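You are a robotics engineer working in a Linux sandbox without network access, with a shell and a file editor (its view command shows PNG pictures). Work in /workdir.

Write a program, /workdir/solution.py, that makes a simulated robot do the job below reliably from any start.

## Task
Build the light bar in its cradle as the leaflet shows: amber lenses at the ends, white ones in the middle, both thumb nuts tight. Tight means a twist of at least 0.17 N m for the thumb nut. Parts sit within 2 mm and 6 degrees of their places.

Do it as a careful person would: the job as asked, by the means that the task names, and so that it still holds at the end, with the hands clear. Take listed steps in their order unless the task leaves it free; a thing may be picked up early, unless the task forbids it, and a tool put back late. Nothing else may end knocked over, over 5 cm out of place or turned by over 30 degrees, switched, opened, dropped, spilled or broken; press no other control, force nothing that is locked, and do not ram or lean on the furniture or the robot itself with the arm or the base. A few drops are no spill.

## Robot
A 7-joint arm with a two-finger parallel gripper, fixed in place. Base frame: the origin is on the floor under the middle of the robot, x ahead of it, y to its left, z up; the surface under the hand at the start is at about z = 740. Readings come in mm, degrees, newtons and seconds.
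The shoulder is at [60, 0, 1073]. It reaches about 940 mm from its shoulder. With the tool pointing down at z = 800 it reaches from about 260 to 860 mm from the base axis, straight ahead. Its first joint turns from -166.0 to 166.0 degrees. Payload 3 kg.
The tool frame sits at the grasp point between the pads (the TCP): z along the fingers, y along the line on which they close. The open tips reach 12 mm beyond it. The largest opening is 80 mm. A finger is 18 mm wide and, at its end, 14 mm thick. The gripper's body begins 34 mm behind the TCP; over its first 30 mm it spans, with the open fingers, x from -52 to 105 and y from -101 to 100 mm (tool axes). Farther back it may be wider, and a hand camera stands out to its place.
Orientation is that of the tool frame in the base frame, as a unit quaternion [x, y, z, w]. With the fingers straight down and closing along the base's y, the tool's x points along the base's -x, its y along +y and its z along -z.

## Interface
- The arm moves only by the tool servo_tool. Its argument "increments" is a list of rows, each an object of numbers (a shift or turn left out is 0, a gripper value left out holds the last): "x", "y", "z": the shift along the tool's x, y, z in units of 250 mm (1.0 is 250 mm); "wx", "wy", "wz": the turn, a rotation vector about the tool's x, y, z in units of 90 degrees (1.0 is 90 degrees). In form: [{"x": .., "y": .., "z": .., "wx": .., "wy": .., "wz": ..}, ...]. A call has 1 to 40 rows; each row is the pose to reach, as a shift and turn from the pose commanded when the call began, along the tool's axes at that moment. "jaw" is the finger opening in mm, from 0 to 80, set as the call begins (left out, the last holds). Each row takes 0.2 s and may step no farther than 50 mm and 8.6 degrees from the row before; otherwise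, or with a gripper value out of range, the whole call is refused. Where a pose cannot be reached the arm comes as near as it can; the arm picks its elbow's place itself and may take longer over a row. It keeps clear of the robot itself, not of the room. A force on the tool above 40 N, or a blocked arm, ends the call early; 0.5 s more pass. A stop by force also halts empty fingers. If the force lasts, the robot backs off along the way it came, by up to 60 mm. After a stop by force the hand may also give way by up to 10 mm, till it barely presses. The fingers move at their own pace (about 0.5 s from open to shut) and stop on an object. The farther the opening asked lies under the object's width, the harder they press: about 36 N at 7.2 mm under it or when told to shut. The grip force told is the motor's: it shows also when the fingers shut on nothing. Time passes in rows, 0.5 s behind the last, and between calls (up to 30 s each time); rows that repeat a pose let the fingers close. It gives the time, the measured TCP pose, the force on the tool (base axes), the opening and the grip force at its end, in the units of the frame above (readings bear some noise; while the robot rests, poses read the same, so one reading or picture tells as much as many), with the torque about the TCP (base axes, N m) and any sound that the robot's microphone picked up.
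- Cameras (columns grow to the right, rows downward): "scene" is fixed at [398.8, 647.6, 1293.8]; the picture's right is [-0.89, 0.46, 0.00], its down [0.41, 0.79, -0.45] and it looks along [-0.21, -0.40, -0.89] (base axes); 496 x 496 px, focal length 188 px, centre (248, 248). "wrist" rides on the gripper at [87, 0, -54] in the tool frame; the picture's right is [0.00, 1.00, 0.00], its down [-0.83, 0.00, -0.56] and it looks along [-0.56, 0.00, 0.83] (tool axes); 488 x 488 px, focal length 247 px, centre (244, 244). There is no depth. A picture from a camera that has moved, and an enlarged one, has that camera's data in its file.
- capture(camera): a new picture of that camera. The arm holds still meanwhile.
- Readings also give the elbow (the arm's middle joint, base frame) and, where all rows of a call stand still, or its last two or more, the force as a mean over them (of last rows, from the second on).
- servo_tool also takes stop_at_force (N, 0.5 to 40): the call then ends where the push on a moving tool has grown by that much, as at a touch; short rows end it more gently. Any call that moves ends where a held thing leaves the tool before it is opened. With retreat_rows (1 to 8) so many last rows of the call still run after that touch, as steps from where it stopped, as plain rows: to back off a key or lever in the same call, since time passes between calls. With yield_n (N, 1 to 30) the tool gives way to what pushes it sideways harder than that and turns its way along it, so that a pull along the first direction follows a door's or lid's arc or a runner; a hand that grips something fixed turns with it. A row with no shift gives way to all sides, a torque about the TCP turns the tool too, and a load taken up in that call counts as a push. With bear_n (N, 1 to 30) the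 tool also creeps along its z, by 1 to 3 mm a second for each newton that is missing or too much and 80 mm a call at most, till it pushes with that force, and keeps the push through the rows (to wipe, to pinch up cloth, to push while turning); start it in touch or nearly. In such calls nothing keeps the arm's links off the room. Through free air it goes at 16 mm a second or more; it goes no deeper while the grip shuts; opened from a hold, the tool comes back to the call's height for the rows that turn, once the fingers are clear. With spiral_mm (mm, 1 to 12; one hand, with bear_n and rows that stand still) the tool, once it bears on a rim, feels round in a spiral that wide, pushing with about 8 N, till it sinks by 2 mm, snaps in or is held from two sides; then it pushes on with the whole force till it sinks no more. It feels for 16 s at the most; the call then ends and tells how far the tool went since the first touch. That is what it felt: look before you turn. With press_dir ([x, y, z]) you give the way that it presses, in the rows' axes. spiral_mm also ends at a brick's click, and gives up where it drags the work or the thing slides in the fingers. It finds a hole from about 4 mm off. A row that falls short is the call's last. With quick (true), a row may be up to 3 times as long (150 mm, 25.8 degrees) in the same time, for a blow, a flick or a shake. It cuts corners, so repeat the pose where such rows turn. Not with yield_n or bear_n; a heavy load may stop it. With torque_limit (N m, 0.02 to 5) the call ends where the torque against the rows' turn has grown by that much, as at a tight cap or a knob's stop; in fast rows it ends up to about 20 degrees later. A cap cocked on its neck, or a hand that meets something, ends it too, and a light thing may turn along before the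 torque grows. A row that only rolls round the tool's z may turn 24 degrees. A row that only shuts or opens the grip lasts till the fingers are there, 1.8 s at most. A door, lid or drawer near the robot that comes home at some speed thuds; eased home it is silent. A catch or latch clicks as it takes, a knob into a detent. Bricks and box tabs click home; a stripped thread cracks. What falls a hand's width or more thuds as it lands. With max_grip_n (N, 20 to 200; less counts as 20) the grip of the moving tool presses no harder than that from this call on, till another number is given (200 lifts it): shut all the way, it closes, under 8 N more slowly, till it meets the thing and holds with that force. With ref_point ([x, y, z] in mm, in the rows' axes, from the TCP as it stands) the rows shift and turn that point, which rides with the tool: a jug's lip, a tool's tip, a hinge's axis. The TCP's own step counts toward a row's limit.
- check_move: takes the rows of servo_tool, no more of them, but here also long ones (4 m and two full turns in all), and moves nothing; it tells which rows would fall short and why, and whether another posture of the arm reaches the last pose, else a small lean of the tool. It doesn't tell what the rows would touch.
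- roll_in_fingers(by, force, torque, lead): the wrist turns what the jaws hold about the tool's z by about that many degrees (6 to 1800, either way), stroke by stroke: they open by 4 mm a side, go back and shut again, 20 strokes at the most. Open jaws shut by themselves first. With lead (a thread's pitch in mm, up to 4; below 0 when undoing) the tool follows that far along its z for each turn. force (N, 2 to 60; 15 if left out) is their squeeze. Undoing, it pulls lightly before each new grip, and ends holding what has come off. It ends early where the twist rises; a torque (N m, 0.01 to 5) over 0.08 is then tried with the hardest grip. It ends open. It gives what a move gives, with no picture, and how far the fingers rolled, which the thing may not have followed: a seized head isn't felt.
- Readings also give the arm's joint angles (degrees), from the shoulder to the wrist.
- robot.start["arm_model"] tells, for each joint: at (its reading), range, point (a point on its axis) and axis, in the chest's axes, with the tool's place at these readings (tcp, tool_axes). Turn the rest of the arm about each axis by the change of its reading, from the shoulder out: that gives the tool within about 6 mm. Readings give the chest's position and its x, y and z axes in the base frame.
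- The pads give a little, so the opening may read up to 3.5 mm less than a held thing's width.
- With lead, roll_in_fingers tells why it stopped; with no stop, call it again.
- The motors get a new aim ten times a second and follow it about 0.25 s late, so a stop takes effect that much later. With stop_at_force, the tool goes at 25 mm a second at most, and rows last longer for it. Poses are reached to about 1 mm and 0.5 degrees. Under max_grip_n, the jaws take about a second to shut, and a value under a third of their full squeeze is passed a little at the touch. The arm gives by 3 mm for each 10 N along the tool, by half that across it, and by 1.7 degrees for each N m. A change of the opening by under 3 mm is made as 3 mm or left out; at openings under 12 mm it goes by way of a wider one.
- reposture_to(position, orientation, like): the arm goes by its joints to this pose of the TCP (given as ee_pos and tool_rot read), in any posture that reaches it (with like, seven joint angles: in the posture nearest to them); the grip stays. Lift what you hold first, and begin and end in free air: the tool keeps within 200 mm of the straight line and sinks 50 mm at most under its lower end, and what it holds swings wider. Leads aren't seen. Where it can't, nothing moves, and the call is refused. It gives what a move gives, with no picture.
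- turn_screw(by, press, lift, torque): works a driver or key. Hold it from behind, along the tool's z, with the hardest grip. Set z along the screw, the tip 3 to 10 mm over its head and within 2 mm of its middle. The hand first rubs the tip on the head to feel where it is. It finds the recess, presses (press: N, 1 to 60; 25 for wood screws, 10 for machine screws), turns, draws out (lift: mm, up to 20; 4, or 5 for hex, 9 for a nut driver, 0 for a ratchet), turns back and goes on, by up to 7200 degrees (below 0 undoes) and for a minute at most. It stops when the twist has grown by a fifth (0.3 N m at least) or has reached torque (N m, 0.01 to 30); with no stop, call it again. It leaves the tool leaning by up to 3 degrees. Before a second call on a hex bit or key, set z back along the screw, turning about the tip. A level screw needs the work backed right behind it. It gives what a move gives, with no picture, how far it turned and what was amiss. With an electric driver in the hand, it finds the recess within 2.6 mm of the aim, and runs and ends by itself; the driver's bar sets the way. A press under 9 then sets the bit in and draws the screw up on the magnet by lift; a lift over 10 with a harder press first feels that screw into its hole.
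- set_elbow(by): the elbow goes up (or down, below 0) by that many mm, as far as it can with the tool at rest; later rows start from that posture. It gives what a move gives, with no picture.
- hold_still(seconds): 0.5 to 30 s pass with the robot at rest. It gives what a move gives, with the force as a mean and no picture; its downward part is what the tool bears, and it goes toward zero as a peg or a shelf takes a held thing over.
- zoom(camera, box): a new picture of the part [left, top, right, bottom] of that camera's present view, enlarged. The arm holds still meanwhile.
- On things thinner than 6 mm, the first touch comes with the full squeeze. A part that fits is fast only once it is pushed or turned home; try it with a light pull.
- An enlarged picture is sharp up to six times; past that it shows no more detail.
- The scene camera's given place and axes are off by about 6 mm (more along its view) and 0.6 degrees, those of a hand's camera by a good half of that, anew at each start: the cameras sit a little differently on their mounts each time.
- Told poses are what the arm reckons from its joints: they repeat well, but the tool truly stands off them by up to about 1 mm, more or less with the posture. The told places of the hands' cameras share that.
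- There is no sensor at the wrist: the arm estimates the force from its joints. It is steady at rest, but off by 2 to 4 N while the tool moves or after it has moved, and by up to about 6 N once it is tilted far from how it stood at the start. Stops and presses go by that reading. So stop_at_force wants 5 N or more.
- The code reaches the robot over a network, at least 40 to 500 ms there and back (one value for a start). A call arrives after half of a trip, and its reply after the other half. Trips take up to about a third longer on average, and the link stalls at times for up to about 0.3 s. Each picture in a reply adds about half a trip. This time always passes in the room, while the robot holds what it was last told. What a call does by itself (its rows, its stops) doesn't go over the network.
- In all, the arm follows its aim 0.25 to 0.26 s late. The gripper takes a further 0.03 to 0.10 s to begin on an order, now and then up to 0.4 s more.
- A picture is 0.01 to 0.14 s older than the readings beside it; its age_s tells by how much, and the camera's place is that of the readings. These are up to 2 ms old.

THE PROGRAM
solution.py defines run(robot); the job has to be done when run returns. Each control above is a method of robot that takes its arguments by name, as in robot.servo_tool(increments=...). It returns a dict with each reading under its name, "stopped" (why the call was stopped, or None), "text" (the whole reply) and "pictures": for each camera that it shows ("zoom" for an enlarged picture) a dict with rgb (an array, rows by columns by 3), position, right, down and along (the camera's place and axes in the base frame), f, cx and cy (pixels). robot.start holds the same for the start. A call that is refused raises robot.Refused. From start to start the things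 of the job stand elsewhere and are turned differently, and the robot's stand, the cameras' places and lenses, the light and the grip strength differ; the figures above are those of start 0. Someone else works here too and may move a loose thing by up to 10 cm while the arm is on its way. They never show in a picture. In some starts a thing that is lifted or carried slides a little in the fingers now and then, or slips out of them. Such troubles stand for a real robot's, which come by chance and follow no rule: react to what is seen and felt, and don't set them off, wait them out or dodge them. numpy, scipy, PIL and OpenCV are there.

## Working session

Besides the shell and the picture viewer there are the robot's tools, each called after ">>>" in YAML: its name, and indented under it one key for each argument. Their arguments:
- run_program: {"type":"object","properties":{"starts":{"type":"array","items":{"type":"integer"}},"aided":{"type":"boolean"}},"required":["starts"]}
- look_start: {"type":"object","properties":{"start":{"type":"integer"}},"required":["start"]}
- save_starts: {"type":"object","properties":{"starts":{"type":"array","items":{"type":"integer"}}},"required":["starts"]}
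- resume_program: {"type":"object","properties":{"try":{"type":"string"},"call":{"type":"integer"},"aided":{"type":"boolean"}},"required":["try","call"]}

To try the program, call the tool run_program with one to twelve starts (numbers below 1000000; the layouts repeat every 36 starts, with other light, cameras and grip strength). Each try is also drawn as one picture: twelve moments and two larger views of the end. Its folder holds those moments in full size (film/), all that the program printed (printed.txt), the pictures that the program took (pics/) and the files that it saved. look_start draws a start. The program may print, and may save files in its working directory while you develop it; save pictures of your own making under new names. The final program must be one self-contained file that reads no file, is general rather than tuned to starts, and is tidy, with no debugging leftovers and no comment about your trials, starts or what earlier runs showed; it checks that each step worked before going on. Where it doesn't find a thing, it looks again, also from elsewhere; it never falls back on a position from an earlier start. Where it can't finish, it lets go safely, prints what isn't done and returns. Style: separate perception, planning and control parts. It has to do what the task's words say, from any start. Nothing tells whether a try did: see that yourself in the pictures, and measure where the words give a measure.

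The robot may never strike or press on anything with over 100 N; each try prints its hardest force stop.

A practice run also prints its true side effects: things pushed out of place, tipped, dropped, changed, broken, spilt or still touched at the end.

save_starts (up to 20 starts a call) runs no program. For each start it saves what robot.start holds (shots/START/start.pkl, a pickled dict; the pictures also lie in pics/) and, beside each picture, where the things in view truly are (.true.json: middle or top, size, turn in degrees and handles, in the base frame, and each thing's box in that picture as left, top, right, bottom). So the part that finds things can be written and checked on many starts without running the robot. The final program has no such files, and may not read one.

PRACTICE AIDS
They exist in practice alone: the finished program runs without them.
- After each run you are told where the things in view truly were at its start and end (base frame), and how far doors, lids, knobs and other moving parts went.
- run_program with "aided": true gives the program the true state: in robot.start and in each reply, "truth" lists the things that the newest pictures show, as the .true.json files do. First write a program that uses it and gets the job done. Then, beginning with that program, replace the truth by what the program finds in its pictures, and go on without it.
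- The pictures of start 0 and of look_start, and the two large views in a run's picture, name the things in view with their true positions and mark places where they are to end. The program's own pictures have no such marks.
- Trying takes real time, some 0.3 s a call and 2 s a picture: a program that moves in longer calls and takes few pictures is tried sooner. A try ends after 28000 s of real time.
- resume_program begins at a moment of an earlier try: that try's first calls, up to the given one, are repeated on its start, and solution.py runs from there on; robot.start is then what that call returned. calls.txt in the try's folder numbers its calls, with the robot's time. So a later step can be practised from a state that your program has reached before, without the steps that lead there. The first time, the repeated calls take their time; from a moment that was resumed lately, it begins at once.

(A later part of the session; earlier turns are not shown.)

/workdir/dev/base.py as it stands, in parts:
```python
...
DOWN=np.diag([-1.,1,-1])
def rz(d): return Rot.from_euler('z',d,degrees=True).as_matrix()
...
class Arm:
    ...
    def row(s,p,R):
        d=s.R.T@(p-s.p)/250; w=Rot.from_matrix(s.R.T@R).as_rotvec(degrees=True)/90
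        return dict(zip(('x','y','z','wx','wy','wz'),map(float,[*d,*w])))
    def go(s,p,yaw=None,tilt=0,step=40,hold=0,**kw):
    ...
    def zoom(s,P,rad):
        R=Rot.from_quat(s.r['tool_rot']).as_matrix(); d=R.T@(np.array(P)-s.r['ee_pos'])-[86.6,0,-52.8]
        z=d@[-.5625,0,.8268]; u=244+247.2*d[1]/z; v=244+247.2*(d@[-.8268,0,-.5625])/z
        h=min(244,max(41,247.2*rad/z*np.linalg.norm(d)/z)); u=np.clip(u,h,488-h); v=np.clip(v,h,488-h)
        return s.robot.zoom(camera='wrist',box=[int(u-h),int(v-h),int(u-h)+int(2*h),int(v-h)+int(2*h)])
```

```bash
cd /workdir; cat > dev/m.py <<'E'
import cv2,glob,sys,numpy as np
# m.py out cols size gamma files...
out,cols,size,g=sys.argv[1],int(sys.argv[2]),int(sys.argv[3]),float(sys.argv[4])
ims=[]
for f in sys.argv[5:]:
    im=cv2.imread(f); im=cv2.resize(im,(size,size),interpolation=cv2.INTER_AREA if size<im.shape[0] else cv2.INTER_CUBIC)
    im=(255*(im/255.)**g).astype('u1'); cv2.putText(im,f.split('/')[-1][:-4],(3,13),0,0.45,(0,255,255),1); ims.append(im)
while len(ims)%cols: ims.append(ims[0]*0)
cv2.imwrite('/workdir/view/'+out+'.png',np.vstack([np.hstack(ims[i:i+cols]) for i in range(0,len(ims),cols)]))
E
P=runs/007_start2/pics; Z=($(ls $P/*zoom.png)); python3 dev/m.py a 4 440 0.8 ${Z[@]:1:12}; python3 dev/m.py b 4 440 0.8 ${Z[@]:13:12}; python3 dev/m.py c 2 488 1 $P/002_wrist.png $P/005_wrist.png
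```

```text
(no output)
```

View /workdir/view/a.png

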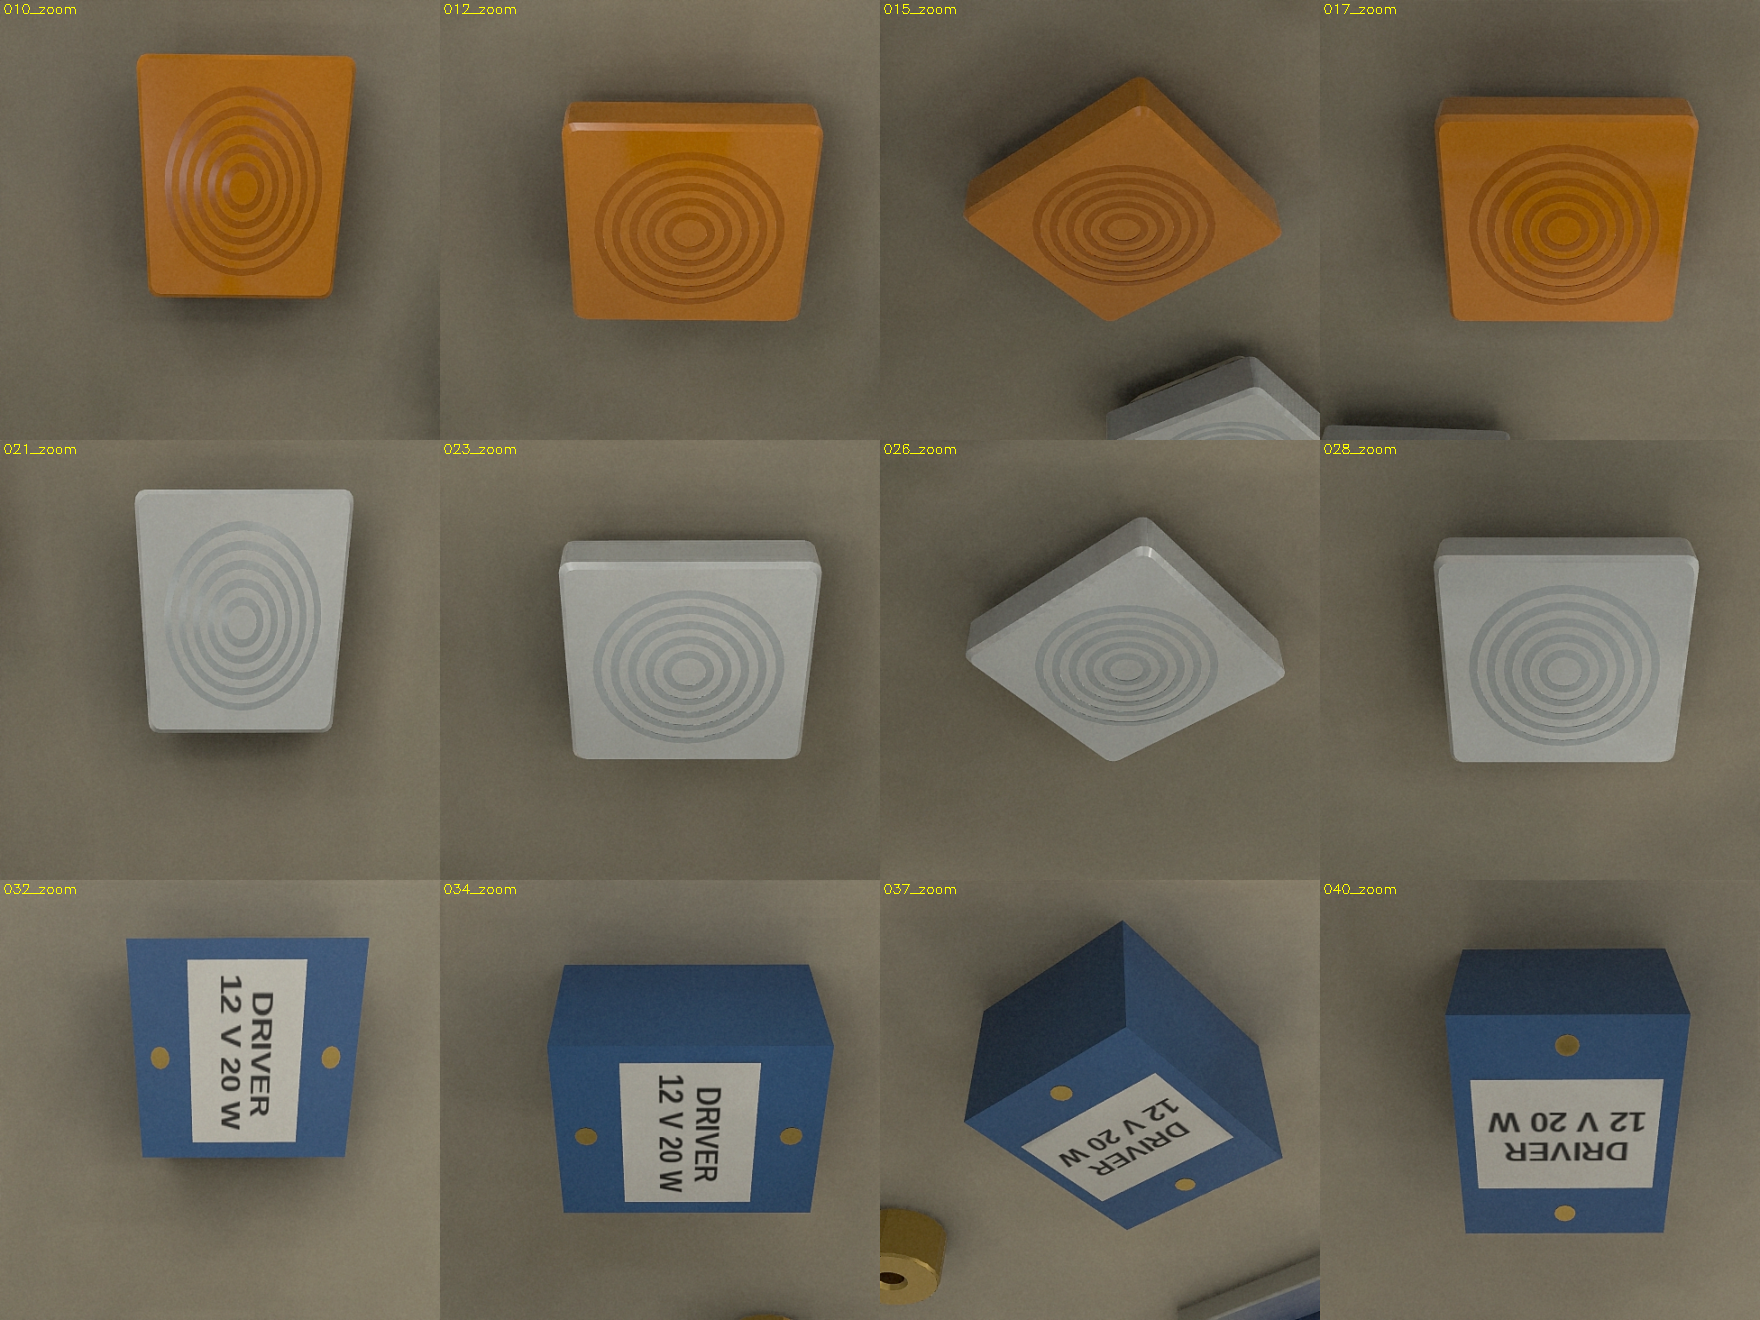

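View /workdir/view/b.png

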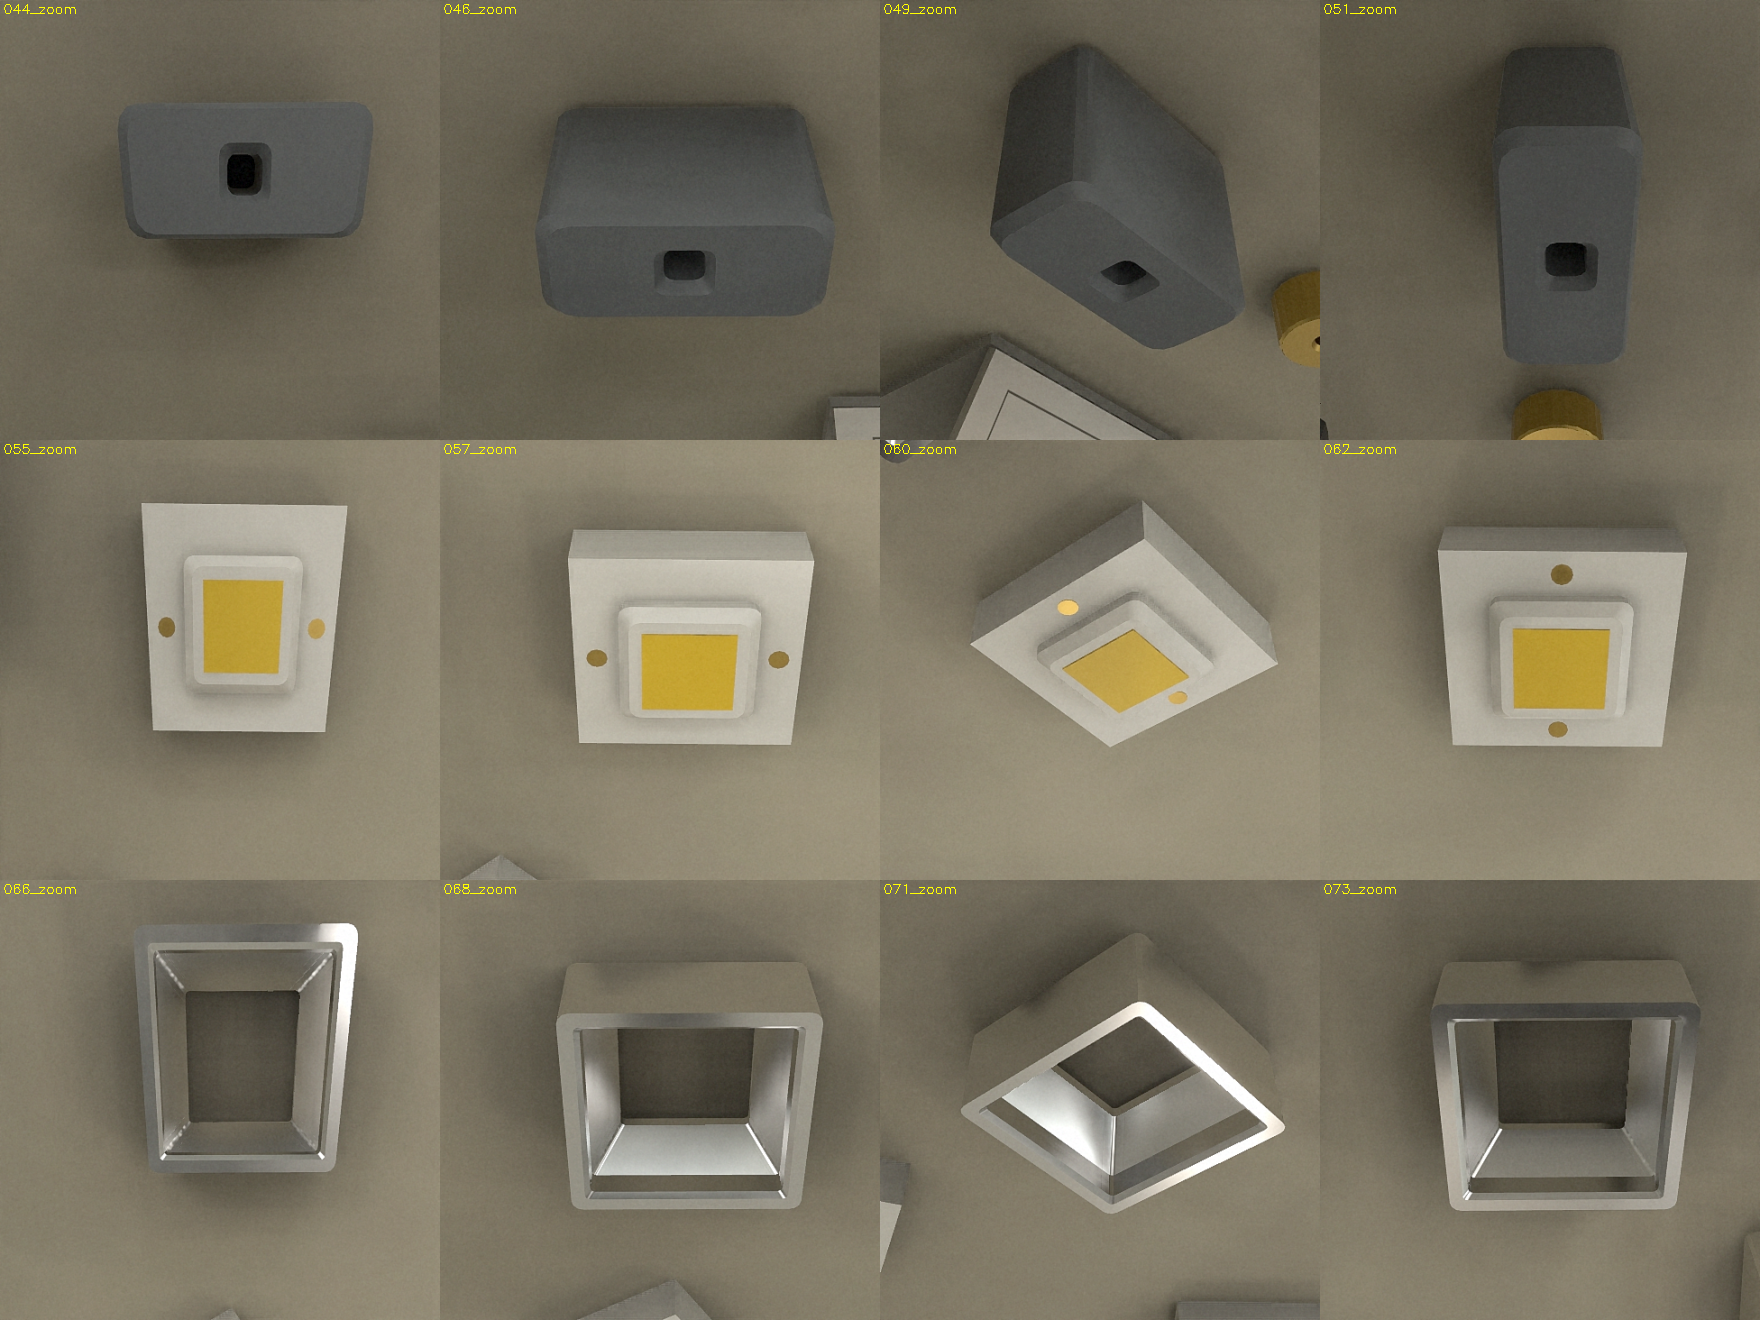

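View /workdir/view/c.png

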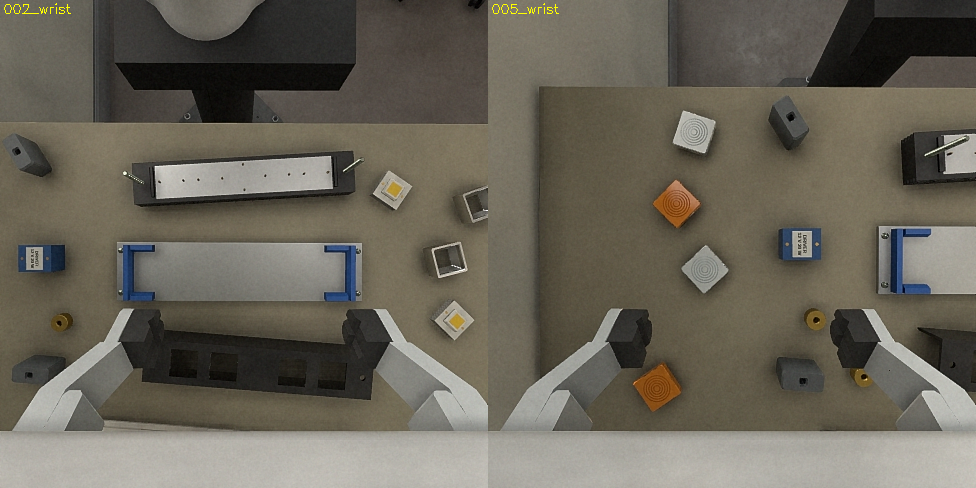

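```bash
cd /workdir; cat > dev/e2.py <<'E'
def run(robot):
    a=Arm(robot); seen={}
    def look(c,yaw,off,h,rad,side=0):
        R=rz(yaw)@DOWN
        a.go(np.array([c[0],c[1],740+h])-R[:,0]*off+R[:,1]*side,yaw,hold=1)
        r=a.zoom(c,rad)
        for t in r['truth']: seen[(t['name'],tuple(t['centre']))]=t
    a.go([450,60,900],90)
    hs=np.array([332,56,762.]); u=rz(93)[:,0]
    for s,yaw in ((1,90),(-1,-90)):
        a.go([a.p[0],a.p[1],900])
        look(hs+s*120*u,yaw,87,120,50); look(hs+s*125*u+[0,0,15],yaw,-10,100,55); look(hs+s*45*u,yaw,0,90,60)
        look(hs-s*125*u+[0,0,15],yaw,-10,100,55)
    look(hs,0,60,150,170); look(hs+125*u+[0,0,15],0,-50,90,55); look(hs-125*u+[0,0,15],0,-50,90,55)
    cr=np.array([450,53,750.]); u=rz(90)[:,0]
    look(cr,0,60,180,200)
    for s in (1,-1):
        look(cr+s*145*u,0,87,130,60);look(cr+s*145*u,90,0,100,60);look(cr+s*145*u,-90,0,100,60)
    cv=np.array([585,75,777.]); u=rz(86)[:,0]
    a.go([a.p[0],a.p[1],900])
    look(cv,0,20,200,170)
    look(cv-115*u,90,0,100,55); look(cv-115*u,90,87,140,55);look(cv+115*u,90,0,100,55)
    n=np.array([525,-203,746.])
    look(n,90,87,100,20);look(n,90,0,60,20);look(n,0,-10,50,20)
    a.go([450,-100,860],0)
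    for j in (80,42,20,0):
        a.go(a.p,jaw=j,hold=3); robot.zoom(camera='wrist',box=[84,168,404,488]); print(a.r['gripper_width'],a.r['finger_force'])
    for k,t in seen.items():
        if not any(w in k[0] for w in('lens','led','refl')): print(t)
E
cat dev/base.py dev/e2.py > solution.py
```

```text
(no output)
```

>>> run_program:
  starts: [2]
  aided: true

```text
start 2: the program ran to its end; ended at 112 s after 66 calls; force stops 0; side effects: none; picture: runs/008_start2/film.png
truly, at the start (base frame, mm): finned heat sink middle [332.0, 56.0, 776.0], turned -87.0 degrees; driver block middle [442.0, -225.0, 753.0], turned 0.0 degrees; square led module middle [346.0, 265.0, 747.0], turned 56.0 degrees; square reflector middle [365.0, 384.0, 748.0], turned 110.0 degrees; amber lens middle [394.0, -371.0, 746.0], turned -44.0 degrees; square led module middle [361.0, 467.0, 747.0], turned 111.0 degrees; square reflector middle [628.0, 473.0, 748.0], turned -143.0 degrees; white lens middle [309.0, -350.0, 746.0], turned -108.0 degrees; square led module middle [462.0, 460.0, 747.0], turned -28.0 degrees; square reflector middle [443.0, 340.0, 748.0], turned -166.0 degrees; white lens middle [473.0, -337.0, 746.0], turned 133.0 degrees; square led module middle [529.0, 354.0, 747.0], turned 46.0 degrees; square reflector middle [711.0, 348.0, 748.0], turned -106.0 degrees; amber lens middle [616.0, -394.0, 746.0], turned 124.0 degrees; window cover middle [585.0, 75.0, 759.0], turned 86.0 degrees; end block middle [595.0, -225.0, 758.0], turned -5.0 degrees
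truly, at the end (base frame, mm): finned heat sink middle [332.0, 56.0, 776.0], turned -87.0 degrees; driver block middle [442.0, -225.0, 753.0], turned 0.0 degrees; square led module middle [346.0, 265.0, 747.0], turned 56.0 degrees; square reflector middle [365.0, 384.0, 748.0], turned 110.0 degrees; amber lens middle [394.0, -371.0, 746.0], turned -44.0 degrees; square led module middle [361.0, 467.0, 747.0], turned 111.0 degrees; square reflector middle [628.0, 473.0, 748.0], turned -143.0 degrees; white lens middle [309.0, -350.0, 746.0], turned -108.0 degrees; square led module middle [462.0, 460.0, 747.0], turned -28.0 degrees; square reflector middle [443.0, 340.0, 748.0], turned -166.0 degrees; white lens middle [473.0, -337.0, 746.0], turned 133.0 degrees; square led module middle [529.0, 354.0, 747.0], turned 46.0 degrees; square reflector middle [711.0, 348.0, 748.0], turned -106.0 degrees; amber lens middle [616.0, -394.0, 746.0], turned 124.0 degrees; window cover middle [585.0, 75.0, 759.0], turned 86.0 degrees; end block middle [595.0, -225.0, 758.0], turned -5.0 degrees
80.1 0.1
42.0 0.1
19.9 0.0
0.0 21.4
{'name': 'finned heat sink', 'centre': [332.0, 56.0, 776.0], 'size': [300.0, 56.0, 73.0], 'yaw': -87.0, 'tilt': 0, 'foot_top_z': [740.0, 813.0]}
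{'name': 'driver block', 'centre': [442.0, -225.0, 753.0], 'size': [36.0, 44.0, 26.0], 'yaw': 0.0, 'tilt': 0, 'foot_top_z': [740.0, 766.0]}
{'name': 'window cover', 'centre': [585.0, 75.0, 759.0], 'size': [300.0, 56.0, 37.0], 'yaw': 86.0, 'tilt': 0, 'foot_top_z': [740.0, 777.0]}
{'name': 'end block', 'centre': [595.0, -225.0, 758.0], 'size': [22.0, 48.0, 35.0], 'yaw': -5.0, 'tilt': 0, 'foot_top_z': [740.0, 775.0]}
```

```bash
cd /workdir; P=runs/008_start2/pics; Z=($(ls $P/*zoom.png)); echo ${#Z[@]}; python3 dev/m.py a 4 440 0.7 ${Z[@]:0:4} ${Z[@]:8:8}; python3 dev/m.py b 4 440 0.7 ${Z[@]:18:12}
```

```text
29
```

View /workdir/view/a.png

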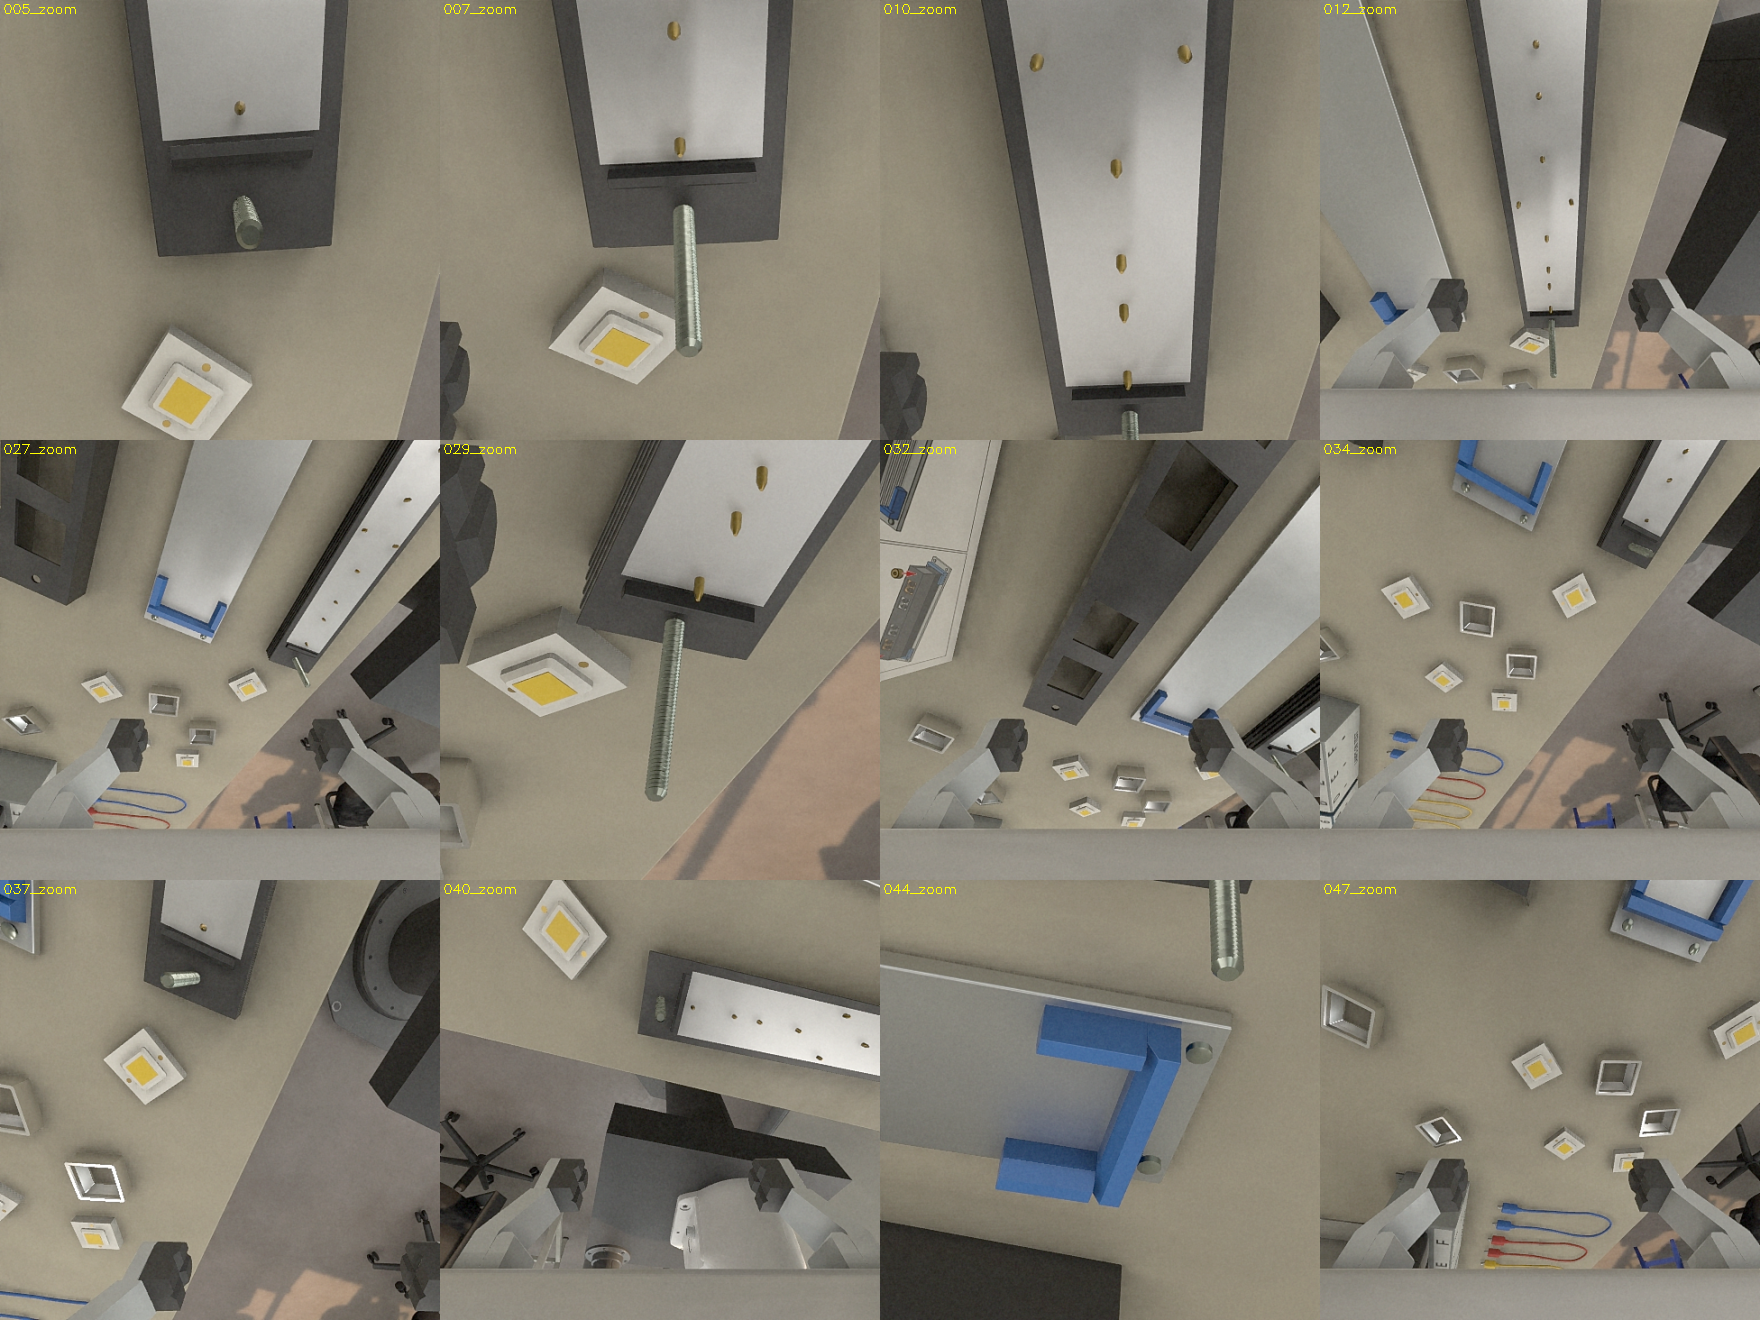

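View /workdir/view/b.png

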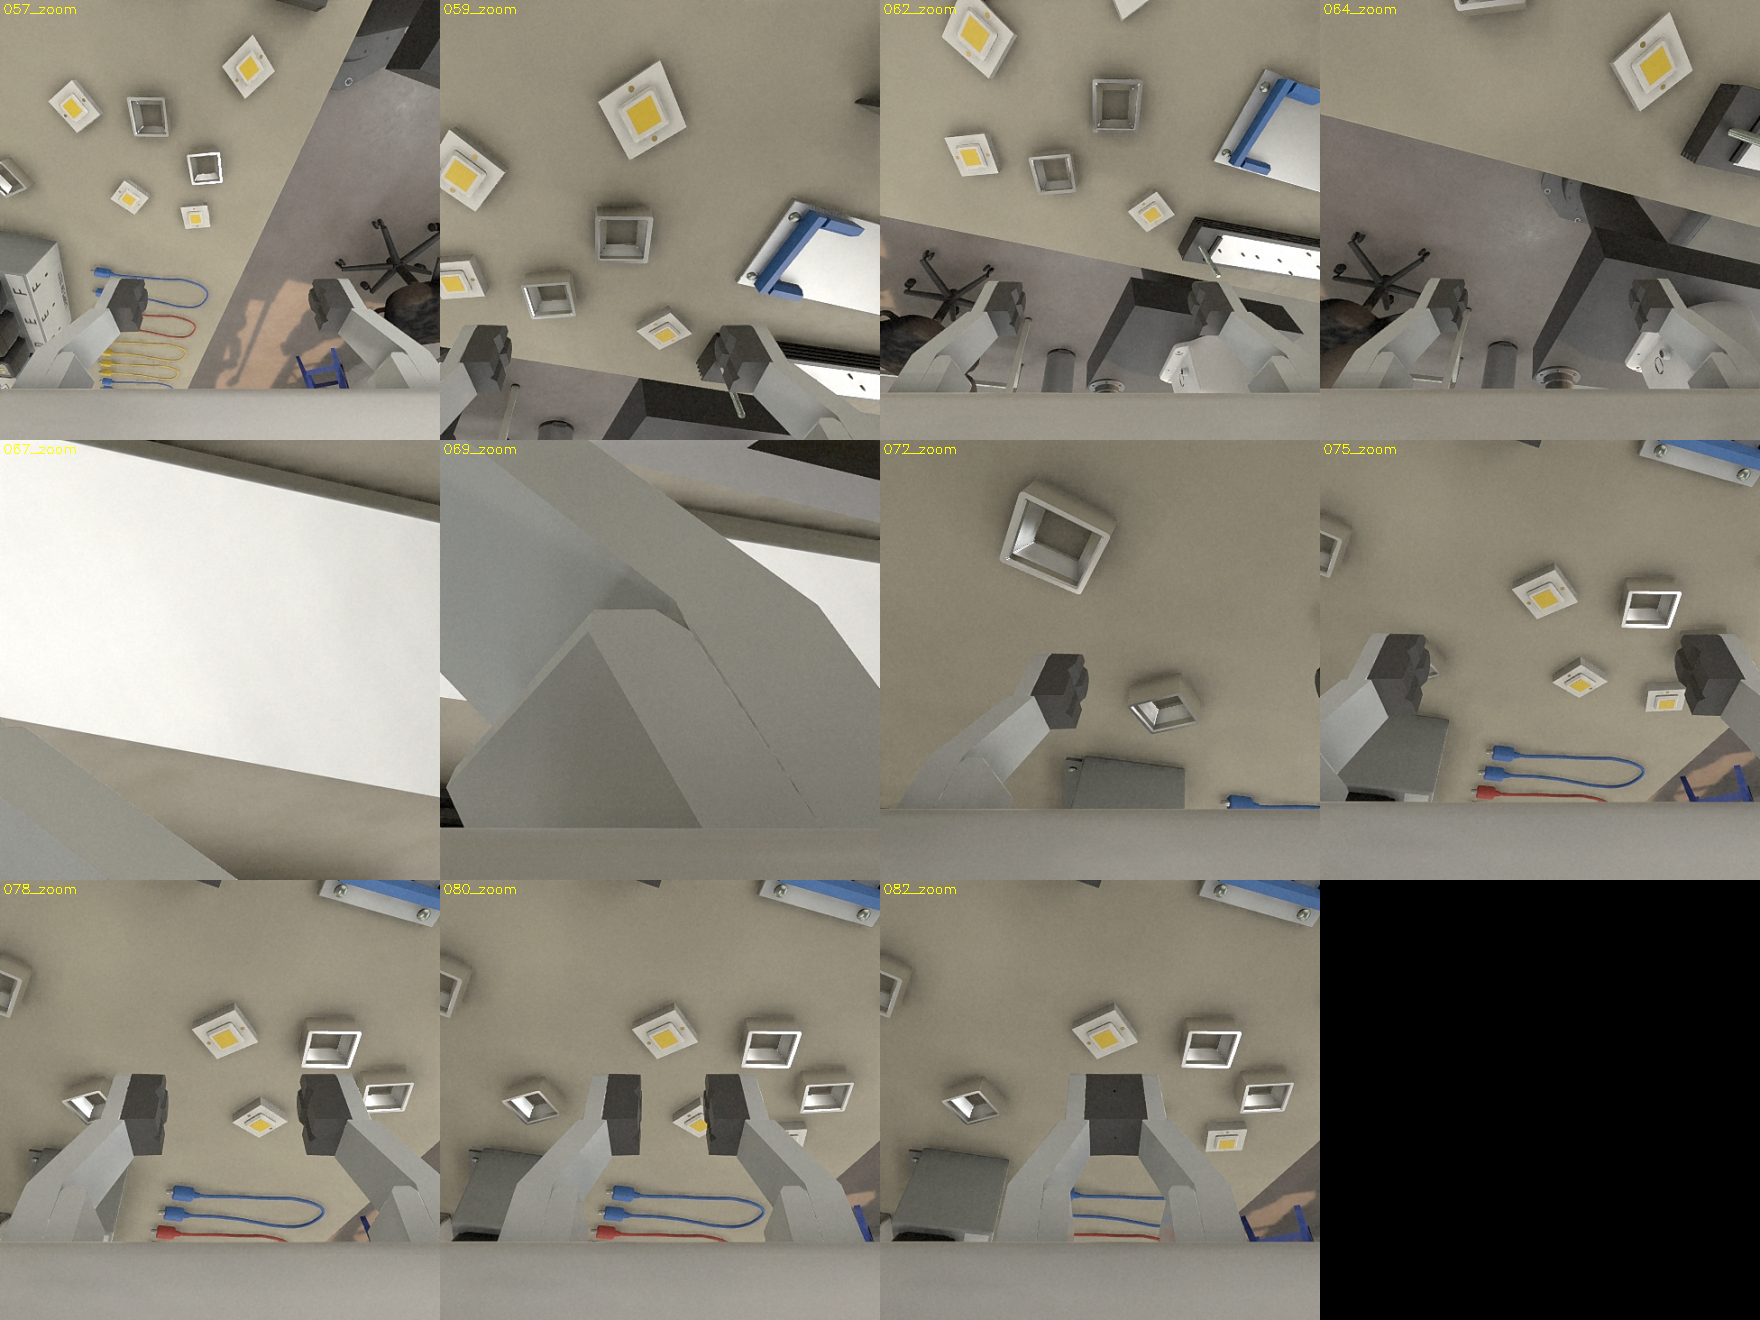

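```bash
cd /workdir; python3 -c "
import json,glob,numpy as np
for f in sorted(glob.glob('runs/008_start2/pics/*zoom.json'))[:10]:
    d=json.load(open(f)); print(f[-13:],d['position'],round(np.degrees(np.arctan2(-d['right'][0],d['right'][1])),1),d['f'],d['cx'],d['cy'],d['age_s'])
"; head -20 runs/008_start2/calls.txt
cat > dev/e3.py <<'E'
def run(robot):
    a=Arm(robot)
    print(a.r['text'])
    a.go([a.p[0],a.p[1],900])
    tgt=np.array([338,-150,860.])
    for k in range(1,5):
        p=a.p+(tgt-a.p)/(5-k); y=90-45*k
        print('CHECK',robot.check_move(increments=[a.row(p,rz(y)@DOWN)]))
        a.go(p,y); print(p,y,a.r['text'],a.r.keys())
E
cat dev/base.py dev/e3.py > solution.py
```

```text
005_zoom.json [325.5, 175.8, 912.9] 90.0 502.6 248.1 496.1 0.038
007_zoom.json [325.4, 83.7, 893.0] 90.0 666.4 248.0 180.6 0.02
010_zoom.json [329.5, 14.1, 882.7] 90.0 606.2 247.7 230.5 0.026
012_zoom.json [331.0, -15.9, 884.6] 90.0 247.2 244.0 244.0 0.03
017_zoom.json [260.5, 21.2, 930.0] 24.9 603.1 595.4 497.8 0.028
019_zoom.json [254.0, 18.5, 928.3] 24.9 496.4 490.0 421.7 0.035
022_zoom.json [254.1, 18.5, 928.3] 24.9 689.3 404.3 387.6 0.013
024_zoom.json [254.0, 18.5, 928.3] 24.9 763.4 -200.8 151.3 0.034
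027_zoom.json [462.8, 93.6, 978.5] 114.7 247.2 244.0 244.0 0.035
029_zoom.json [399.1, -63.8, 918.6] 115.1 1022.2 392.9 -264.7 0.035
1 3.2 s servo_tool
2 4.3 s servo_tool
3 6.9 s servo_tool
4 7.4 s zoom
5 9.4 s servo_tool
6 9.9 s zoom
7 12.1 s servo_tool
8 12.6 s zoom
9 14.0 s servo_tool
10 14.5 s zoom
11 16.9 s servo_tool
12 19.8 s servo_tool
13 21.6 s servo_tool
14 22.0 s zoom
15 23.4 s servo_tool
16 23.9 s zoom
17 25.3 s servo_tool
18 25.7 s zoom
19 27.1 s servo_tool
20 27.6 s zoom
```

>>> resume_program:
  try: "008_start2"
  call: 9

```text
start 2: the program ran to its end; ended at 26 s after 9 calls; force stops 0; side effects: none; picture: runs/009_start2/film.png
truly, at the start (base frame, mm): finned heat sink middle [332.0, 56.0, 776.0], turned -87.0 degrees; driver block middle [442.0, -225.0, 753.0], turned 0.0 degrees; square led module middle [346.0, 265.0, 747.0], turned 56.0 degrees; square reflector middle [365.0, 384.0, 748.0], turned 110.0 degrees; amber lens middle [394.0, -371.0, 746.0], turned -44.0 degrees; square led module middle [361.0, 467.0, 747.0], turned 111.0 degrees; square reflector middle [628.0, 473.0, 748.0], turned -143.0 degrees; white lens middle [309.0, -350.0, 746.0], turned -108.0 degrees; square led module middle [462.0, 460.0, 747.0], turned -28.0 degrees; square reflector middle [443.0, 340.0, 748.0], turned -166.0 degrees; white lens middle [473.0, -337.0, 746.0], turned 133.0 degrees; square led module middle [529.0, 354.0, 747.0], turned 46.0 degrees; square reflector middle [711.0, 348.0, 748.0], turned -106.0 degrees; amber lens middle [616.0, -394.0, 746.0], turned 124.0 degrees; window cover middle [585.0, 75.0, 759.0], turned 86.0 degrees; end block middle [595.0, -225.0, 758.0], turned -5.0 degrees
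truly, at the end (base frame, mm): finned heat sink middle [332.0, 56.0, 776.0], turned -87.0 degrees; driver block middle [442.0, -225.0, 753.0], turned 0.0 degrees; square led module middle [346.0, 265.0, 747.0], turned 56.0 degrees; square reflector middle [365.0, 384.0, 748.0], turned 110.0 degrees; amber lens middle [394.0, -371.0, 746.0], turned -44.0 degrees; square led module middle [361.0, 467.0, 747.0], turned 111.0 degrees; square reflector middle [628.0, 473.0, 748.0], turned -143.0 degrees; white lens middle [309.0, -350.0, 746.0], turned -108.0 degrees; square led module middle [462.0, 460.0, 747.0], turned -28.0 degrees; square reflector middle [443.0, 340.0, 748.0], turned -166.0 degrees; white lens middle [473.0, -337.0, 746.0], turned 133.0 degrees; square led module middle [529.0, 354.0, 747.0], turned 46.0 degrees; square reflector middle [711.0, 348.0, 748.0], turned -106.0 degrees; amber lens middle [616.0, -394.0, 746.0], turned 124.0 degrees; window cover middle [585.0, 75.0, 759.0], turned 86.0 degrees; end block middle [595.0, -225.0, 758.0], turned -5.0 degrees
, 'elbow', 'out of reach, approached as far as the arm can', "joints allow a turn about the tool's z of", 'chest position', 'chest axes', 'pictures'])
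CHECK {'stopped': None, 'text': 'every row is in reach', 'every row is in reach': '', 'pictures': {}}
[334.45 -39.6  880.  ] 0 time_s: 20.5
ee_pos: [346.0, -22.7, 882.9]
tool_rot: [-0.106, 0.994, 0.0, -0.001]
force: [0.2, 0.6, -0.1]
torque: [-0.24, 0.1, 0.1]
gripper_width: 80.1
finger_force: 0.1
joint angles: [42.8, -37.8, -63.8, 172.1, -55.5, 41.9, 19.9]
elbow: [-10.9, -166.1, 1345.2]
joints allow a turn about the tool's z of: [100.0, -10.0]
chest position: [-0.2, 0.1, 1073.0]
chest axes: [[1.0, 0.0, 0.0], [0.0, 1.0, 0.0], [0.0, 0.0, 1.0]] dict_keys(['stopped', 'text', 'time_s', 'ee_pos', 'tool_rot', 'force', 'torque', 'gripper_width', 'finger_force', 'joint angles', 'elbow', "joints allow a turn about the tool's z of", 'chest position', 'chest axes', 'pictures'])
CHECK {'stopped': None, 'text': 'every row is in reach', 'every row is in reach': '', 'pictures': {}}
[336.225 -94.8   870.   ] -45 time_s: 23.1
ee_pos: [359.6, -76.5, 872.9]
tool_rot: [0.285, 0.959, -0.001, 0.002]
force: [0.4, -0.4, 0.8]
torque: [-0.03, -0.04, -0.03]
gripper_width: 80.1
finger_force: 0.1
joint angles: [37.0, -28.1, -65.0, 169.2, -50.3, 33.8, 52.7]
elbow: [10.9, -131.2, 1368.0]
joints allow a turn about the tool's z of: [140.0, -60.0]
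chest position: [-0.2, 0.0, 1073.0]
chest axes: [[1.0, 0.0, 0.0], [0.0, 1.0, 0.0], [0.0, 0.0, 1.0]] dict_keys(['stopped', 'text', 'time_s', 'ee_pos', 'tool_rot', 'force', 'torque', 'gripper_width', 'finger_force', 'joint angles', 'elbow', "joints allow a turn about the tool's z of", 'chest position', 'chest axes', 'pictures'])
CHECK {'stopped': None, 'text': 'every row is in reach', 'every row is in reach': '', 'pictures': {}}
[ 338. -150.  860.] -90 time_s: 25.8
ee_pos: [372.6, -129.8, 863.3]
tool_rot: [0.628, 0.778, 0.0, -0.001]
force: [0.7, 0.4, 0.1]
torque: [0.0, 0.06, -0.14]
gripper_width: 80.1
finger_force: 0.0
joint angles: [35.8, -17.9, -68.2, 165.1, -38.7, 27.2, 81.9]
elbow: [50.0, -102.1, 1383.0]
joints allow a turn about the tool's z of: [50.0, -310.0]
chest position: [-0.0, 0.2, 1073.0]
chest axes: [[1.0, 0.0, -0.0002], [0.0, 1.0, -0.0001], [0.0002, 0.0001, 1.0]] dict_keys(['stopped', 'text', 'time_s', 'ee_pos', 'tool_rot', 'force', 'torque', 'gripper_width', 'finger_force', 'joint angles', 'elbow', "joints allow a turn about the tool's z of", 'chest position', 'chest axes', 'pictures'])
```

```bash
cd /workdir; ls runs; cat runs/009*/printed.txt | grep -v chest
```

```text
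002_start1
004_start1
005_start1
006_start1
007_start2
008_start2
009_start2
time_s: 14.0
ee_pos: [330.9, 70.8, 832.0]
tool_rot: [-0.707, 0.707, 0.001, 0.002]
force: [-0.5, 1.7, 0.6]
torque: [-0.21, 0.02, -0.07]
gripper_width: 80.1
finger_force: 0.2
joint angles: [66.0, -15.1, -67.6, 173.8, -49.7, 18.1, -42.7]
elbow: [108.9, -78.9, 1385.9]
out of reach, approached as far as the arm can: row 1 (row 1: the arm would meet the robot's body; short by 6.0 mm and 0.0 degrees)
joints allow a turn about the tool's z of: [160.0, 0.0]
CHECK {'stopped': None, 'text': "would fall short: row 1 (row 1: the arm would meet the robot's body; short by 15.0 mm and 13.0 degrees; another posture of the arm reaches the last pose)", 'would fall short': "row 1 (row 1: the arm would meet the robot's body; short by 15.0 mm and 13.0 degrees; another posture of the arm reaches the last pose)", 'pictures': {}}
[332.675  15.6   890.   ] 45 time_s: 17.8
ee_pos: [332.4, 30.9, 892.7]
tool_rot: [-0.476, 0.879, -0.002, 0.001]
force: [0.6, 0.9, 1.1]
torque: [-0.18, 0.09, -0.14]
gripper_width: 80.1
finger_force: 0.1
joint angles: [51.9, -46.0, -63.4, 173.9, -58.7, 49.0, -12.1]
elbow: [-6.0, -203.8, 1319.0]
out of reach, approached as far as the arm can: row 5 (row 5: the arm would meet the robot's body; short by 6.0 mm and 5.0 degrees)
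joints allow a turn about the tool's z of: [130.0, 0.0]
CHECK {'stopped': None, 'text': 'every row is in reach', 'every row is in reach': '', 'pictures': {}}
[334.45 -39.6  880.  ] 0 time_s: 20.5
ee_pos: [346.0, -22.7, 882.9]
tool_rot: [-0.106, 0.994, 0.0, -0.001]
force: [0.2, 0.6, -0.1]
torque: [-0.24, 0.1, 0.1]
gripper_width: 80.1
finger_force: 0.1
joint angles: [42.8, -37.8, -63.8, 172.1, -55.5, 41.9, 19.9]
elbow: [-10.9, -166.1, 1345.2]
joints allow a turn about the tool's z of: [100.0, -10.0]
CHECK {'stopped': None, 'text': 'every row is in reach', 'every row is in reach': '', 'pictures': {}}
[336.225 -94.8   870.   ] -45 time_s: 23.1
ee_pos: [359.6, -76.5, 872.9]
tool_rot: [0.285, 0.959, -0.001, 0.002]
force: [0.4, -0.4, 0.8]
torque: [-0.03, -0.04, -0.03]
gripper_width: 80.1
finger_force: 0.1
joint angles: [37.0, -28.1, -65.0, 169.2, -50.3, 33.8, 52.7]
elbow: [10.9, -131.2, 1368.0]
joints allow a turn about the tool's z of: [140.0, -60.0]
CHECK {'stopped': None, 'text': 'every row is in reach', 'every row is in reach': '', 'pictures': {}}
[ 338. -150.  860.] -90 time_s: 25.8
ee_pos: [372.6, -129.8, 863.3]
tool_rot: [0.628, 0.778, 0.0, -0.001]
force: [0.7, 0.4, 0.1]
torque: [0.0, 0.06, -0.14]
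gripper_width: 80.1
finger_force: 0.0
joint angles: [35.8, -17.9, -68.2, 165.1, -38.7, 27.2, 81.9]
elbow: [50.0, -102.1, 1383.0]
joints allow a turn about the tool's z of: [50.0, -310.0]
```

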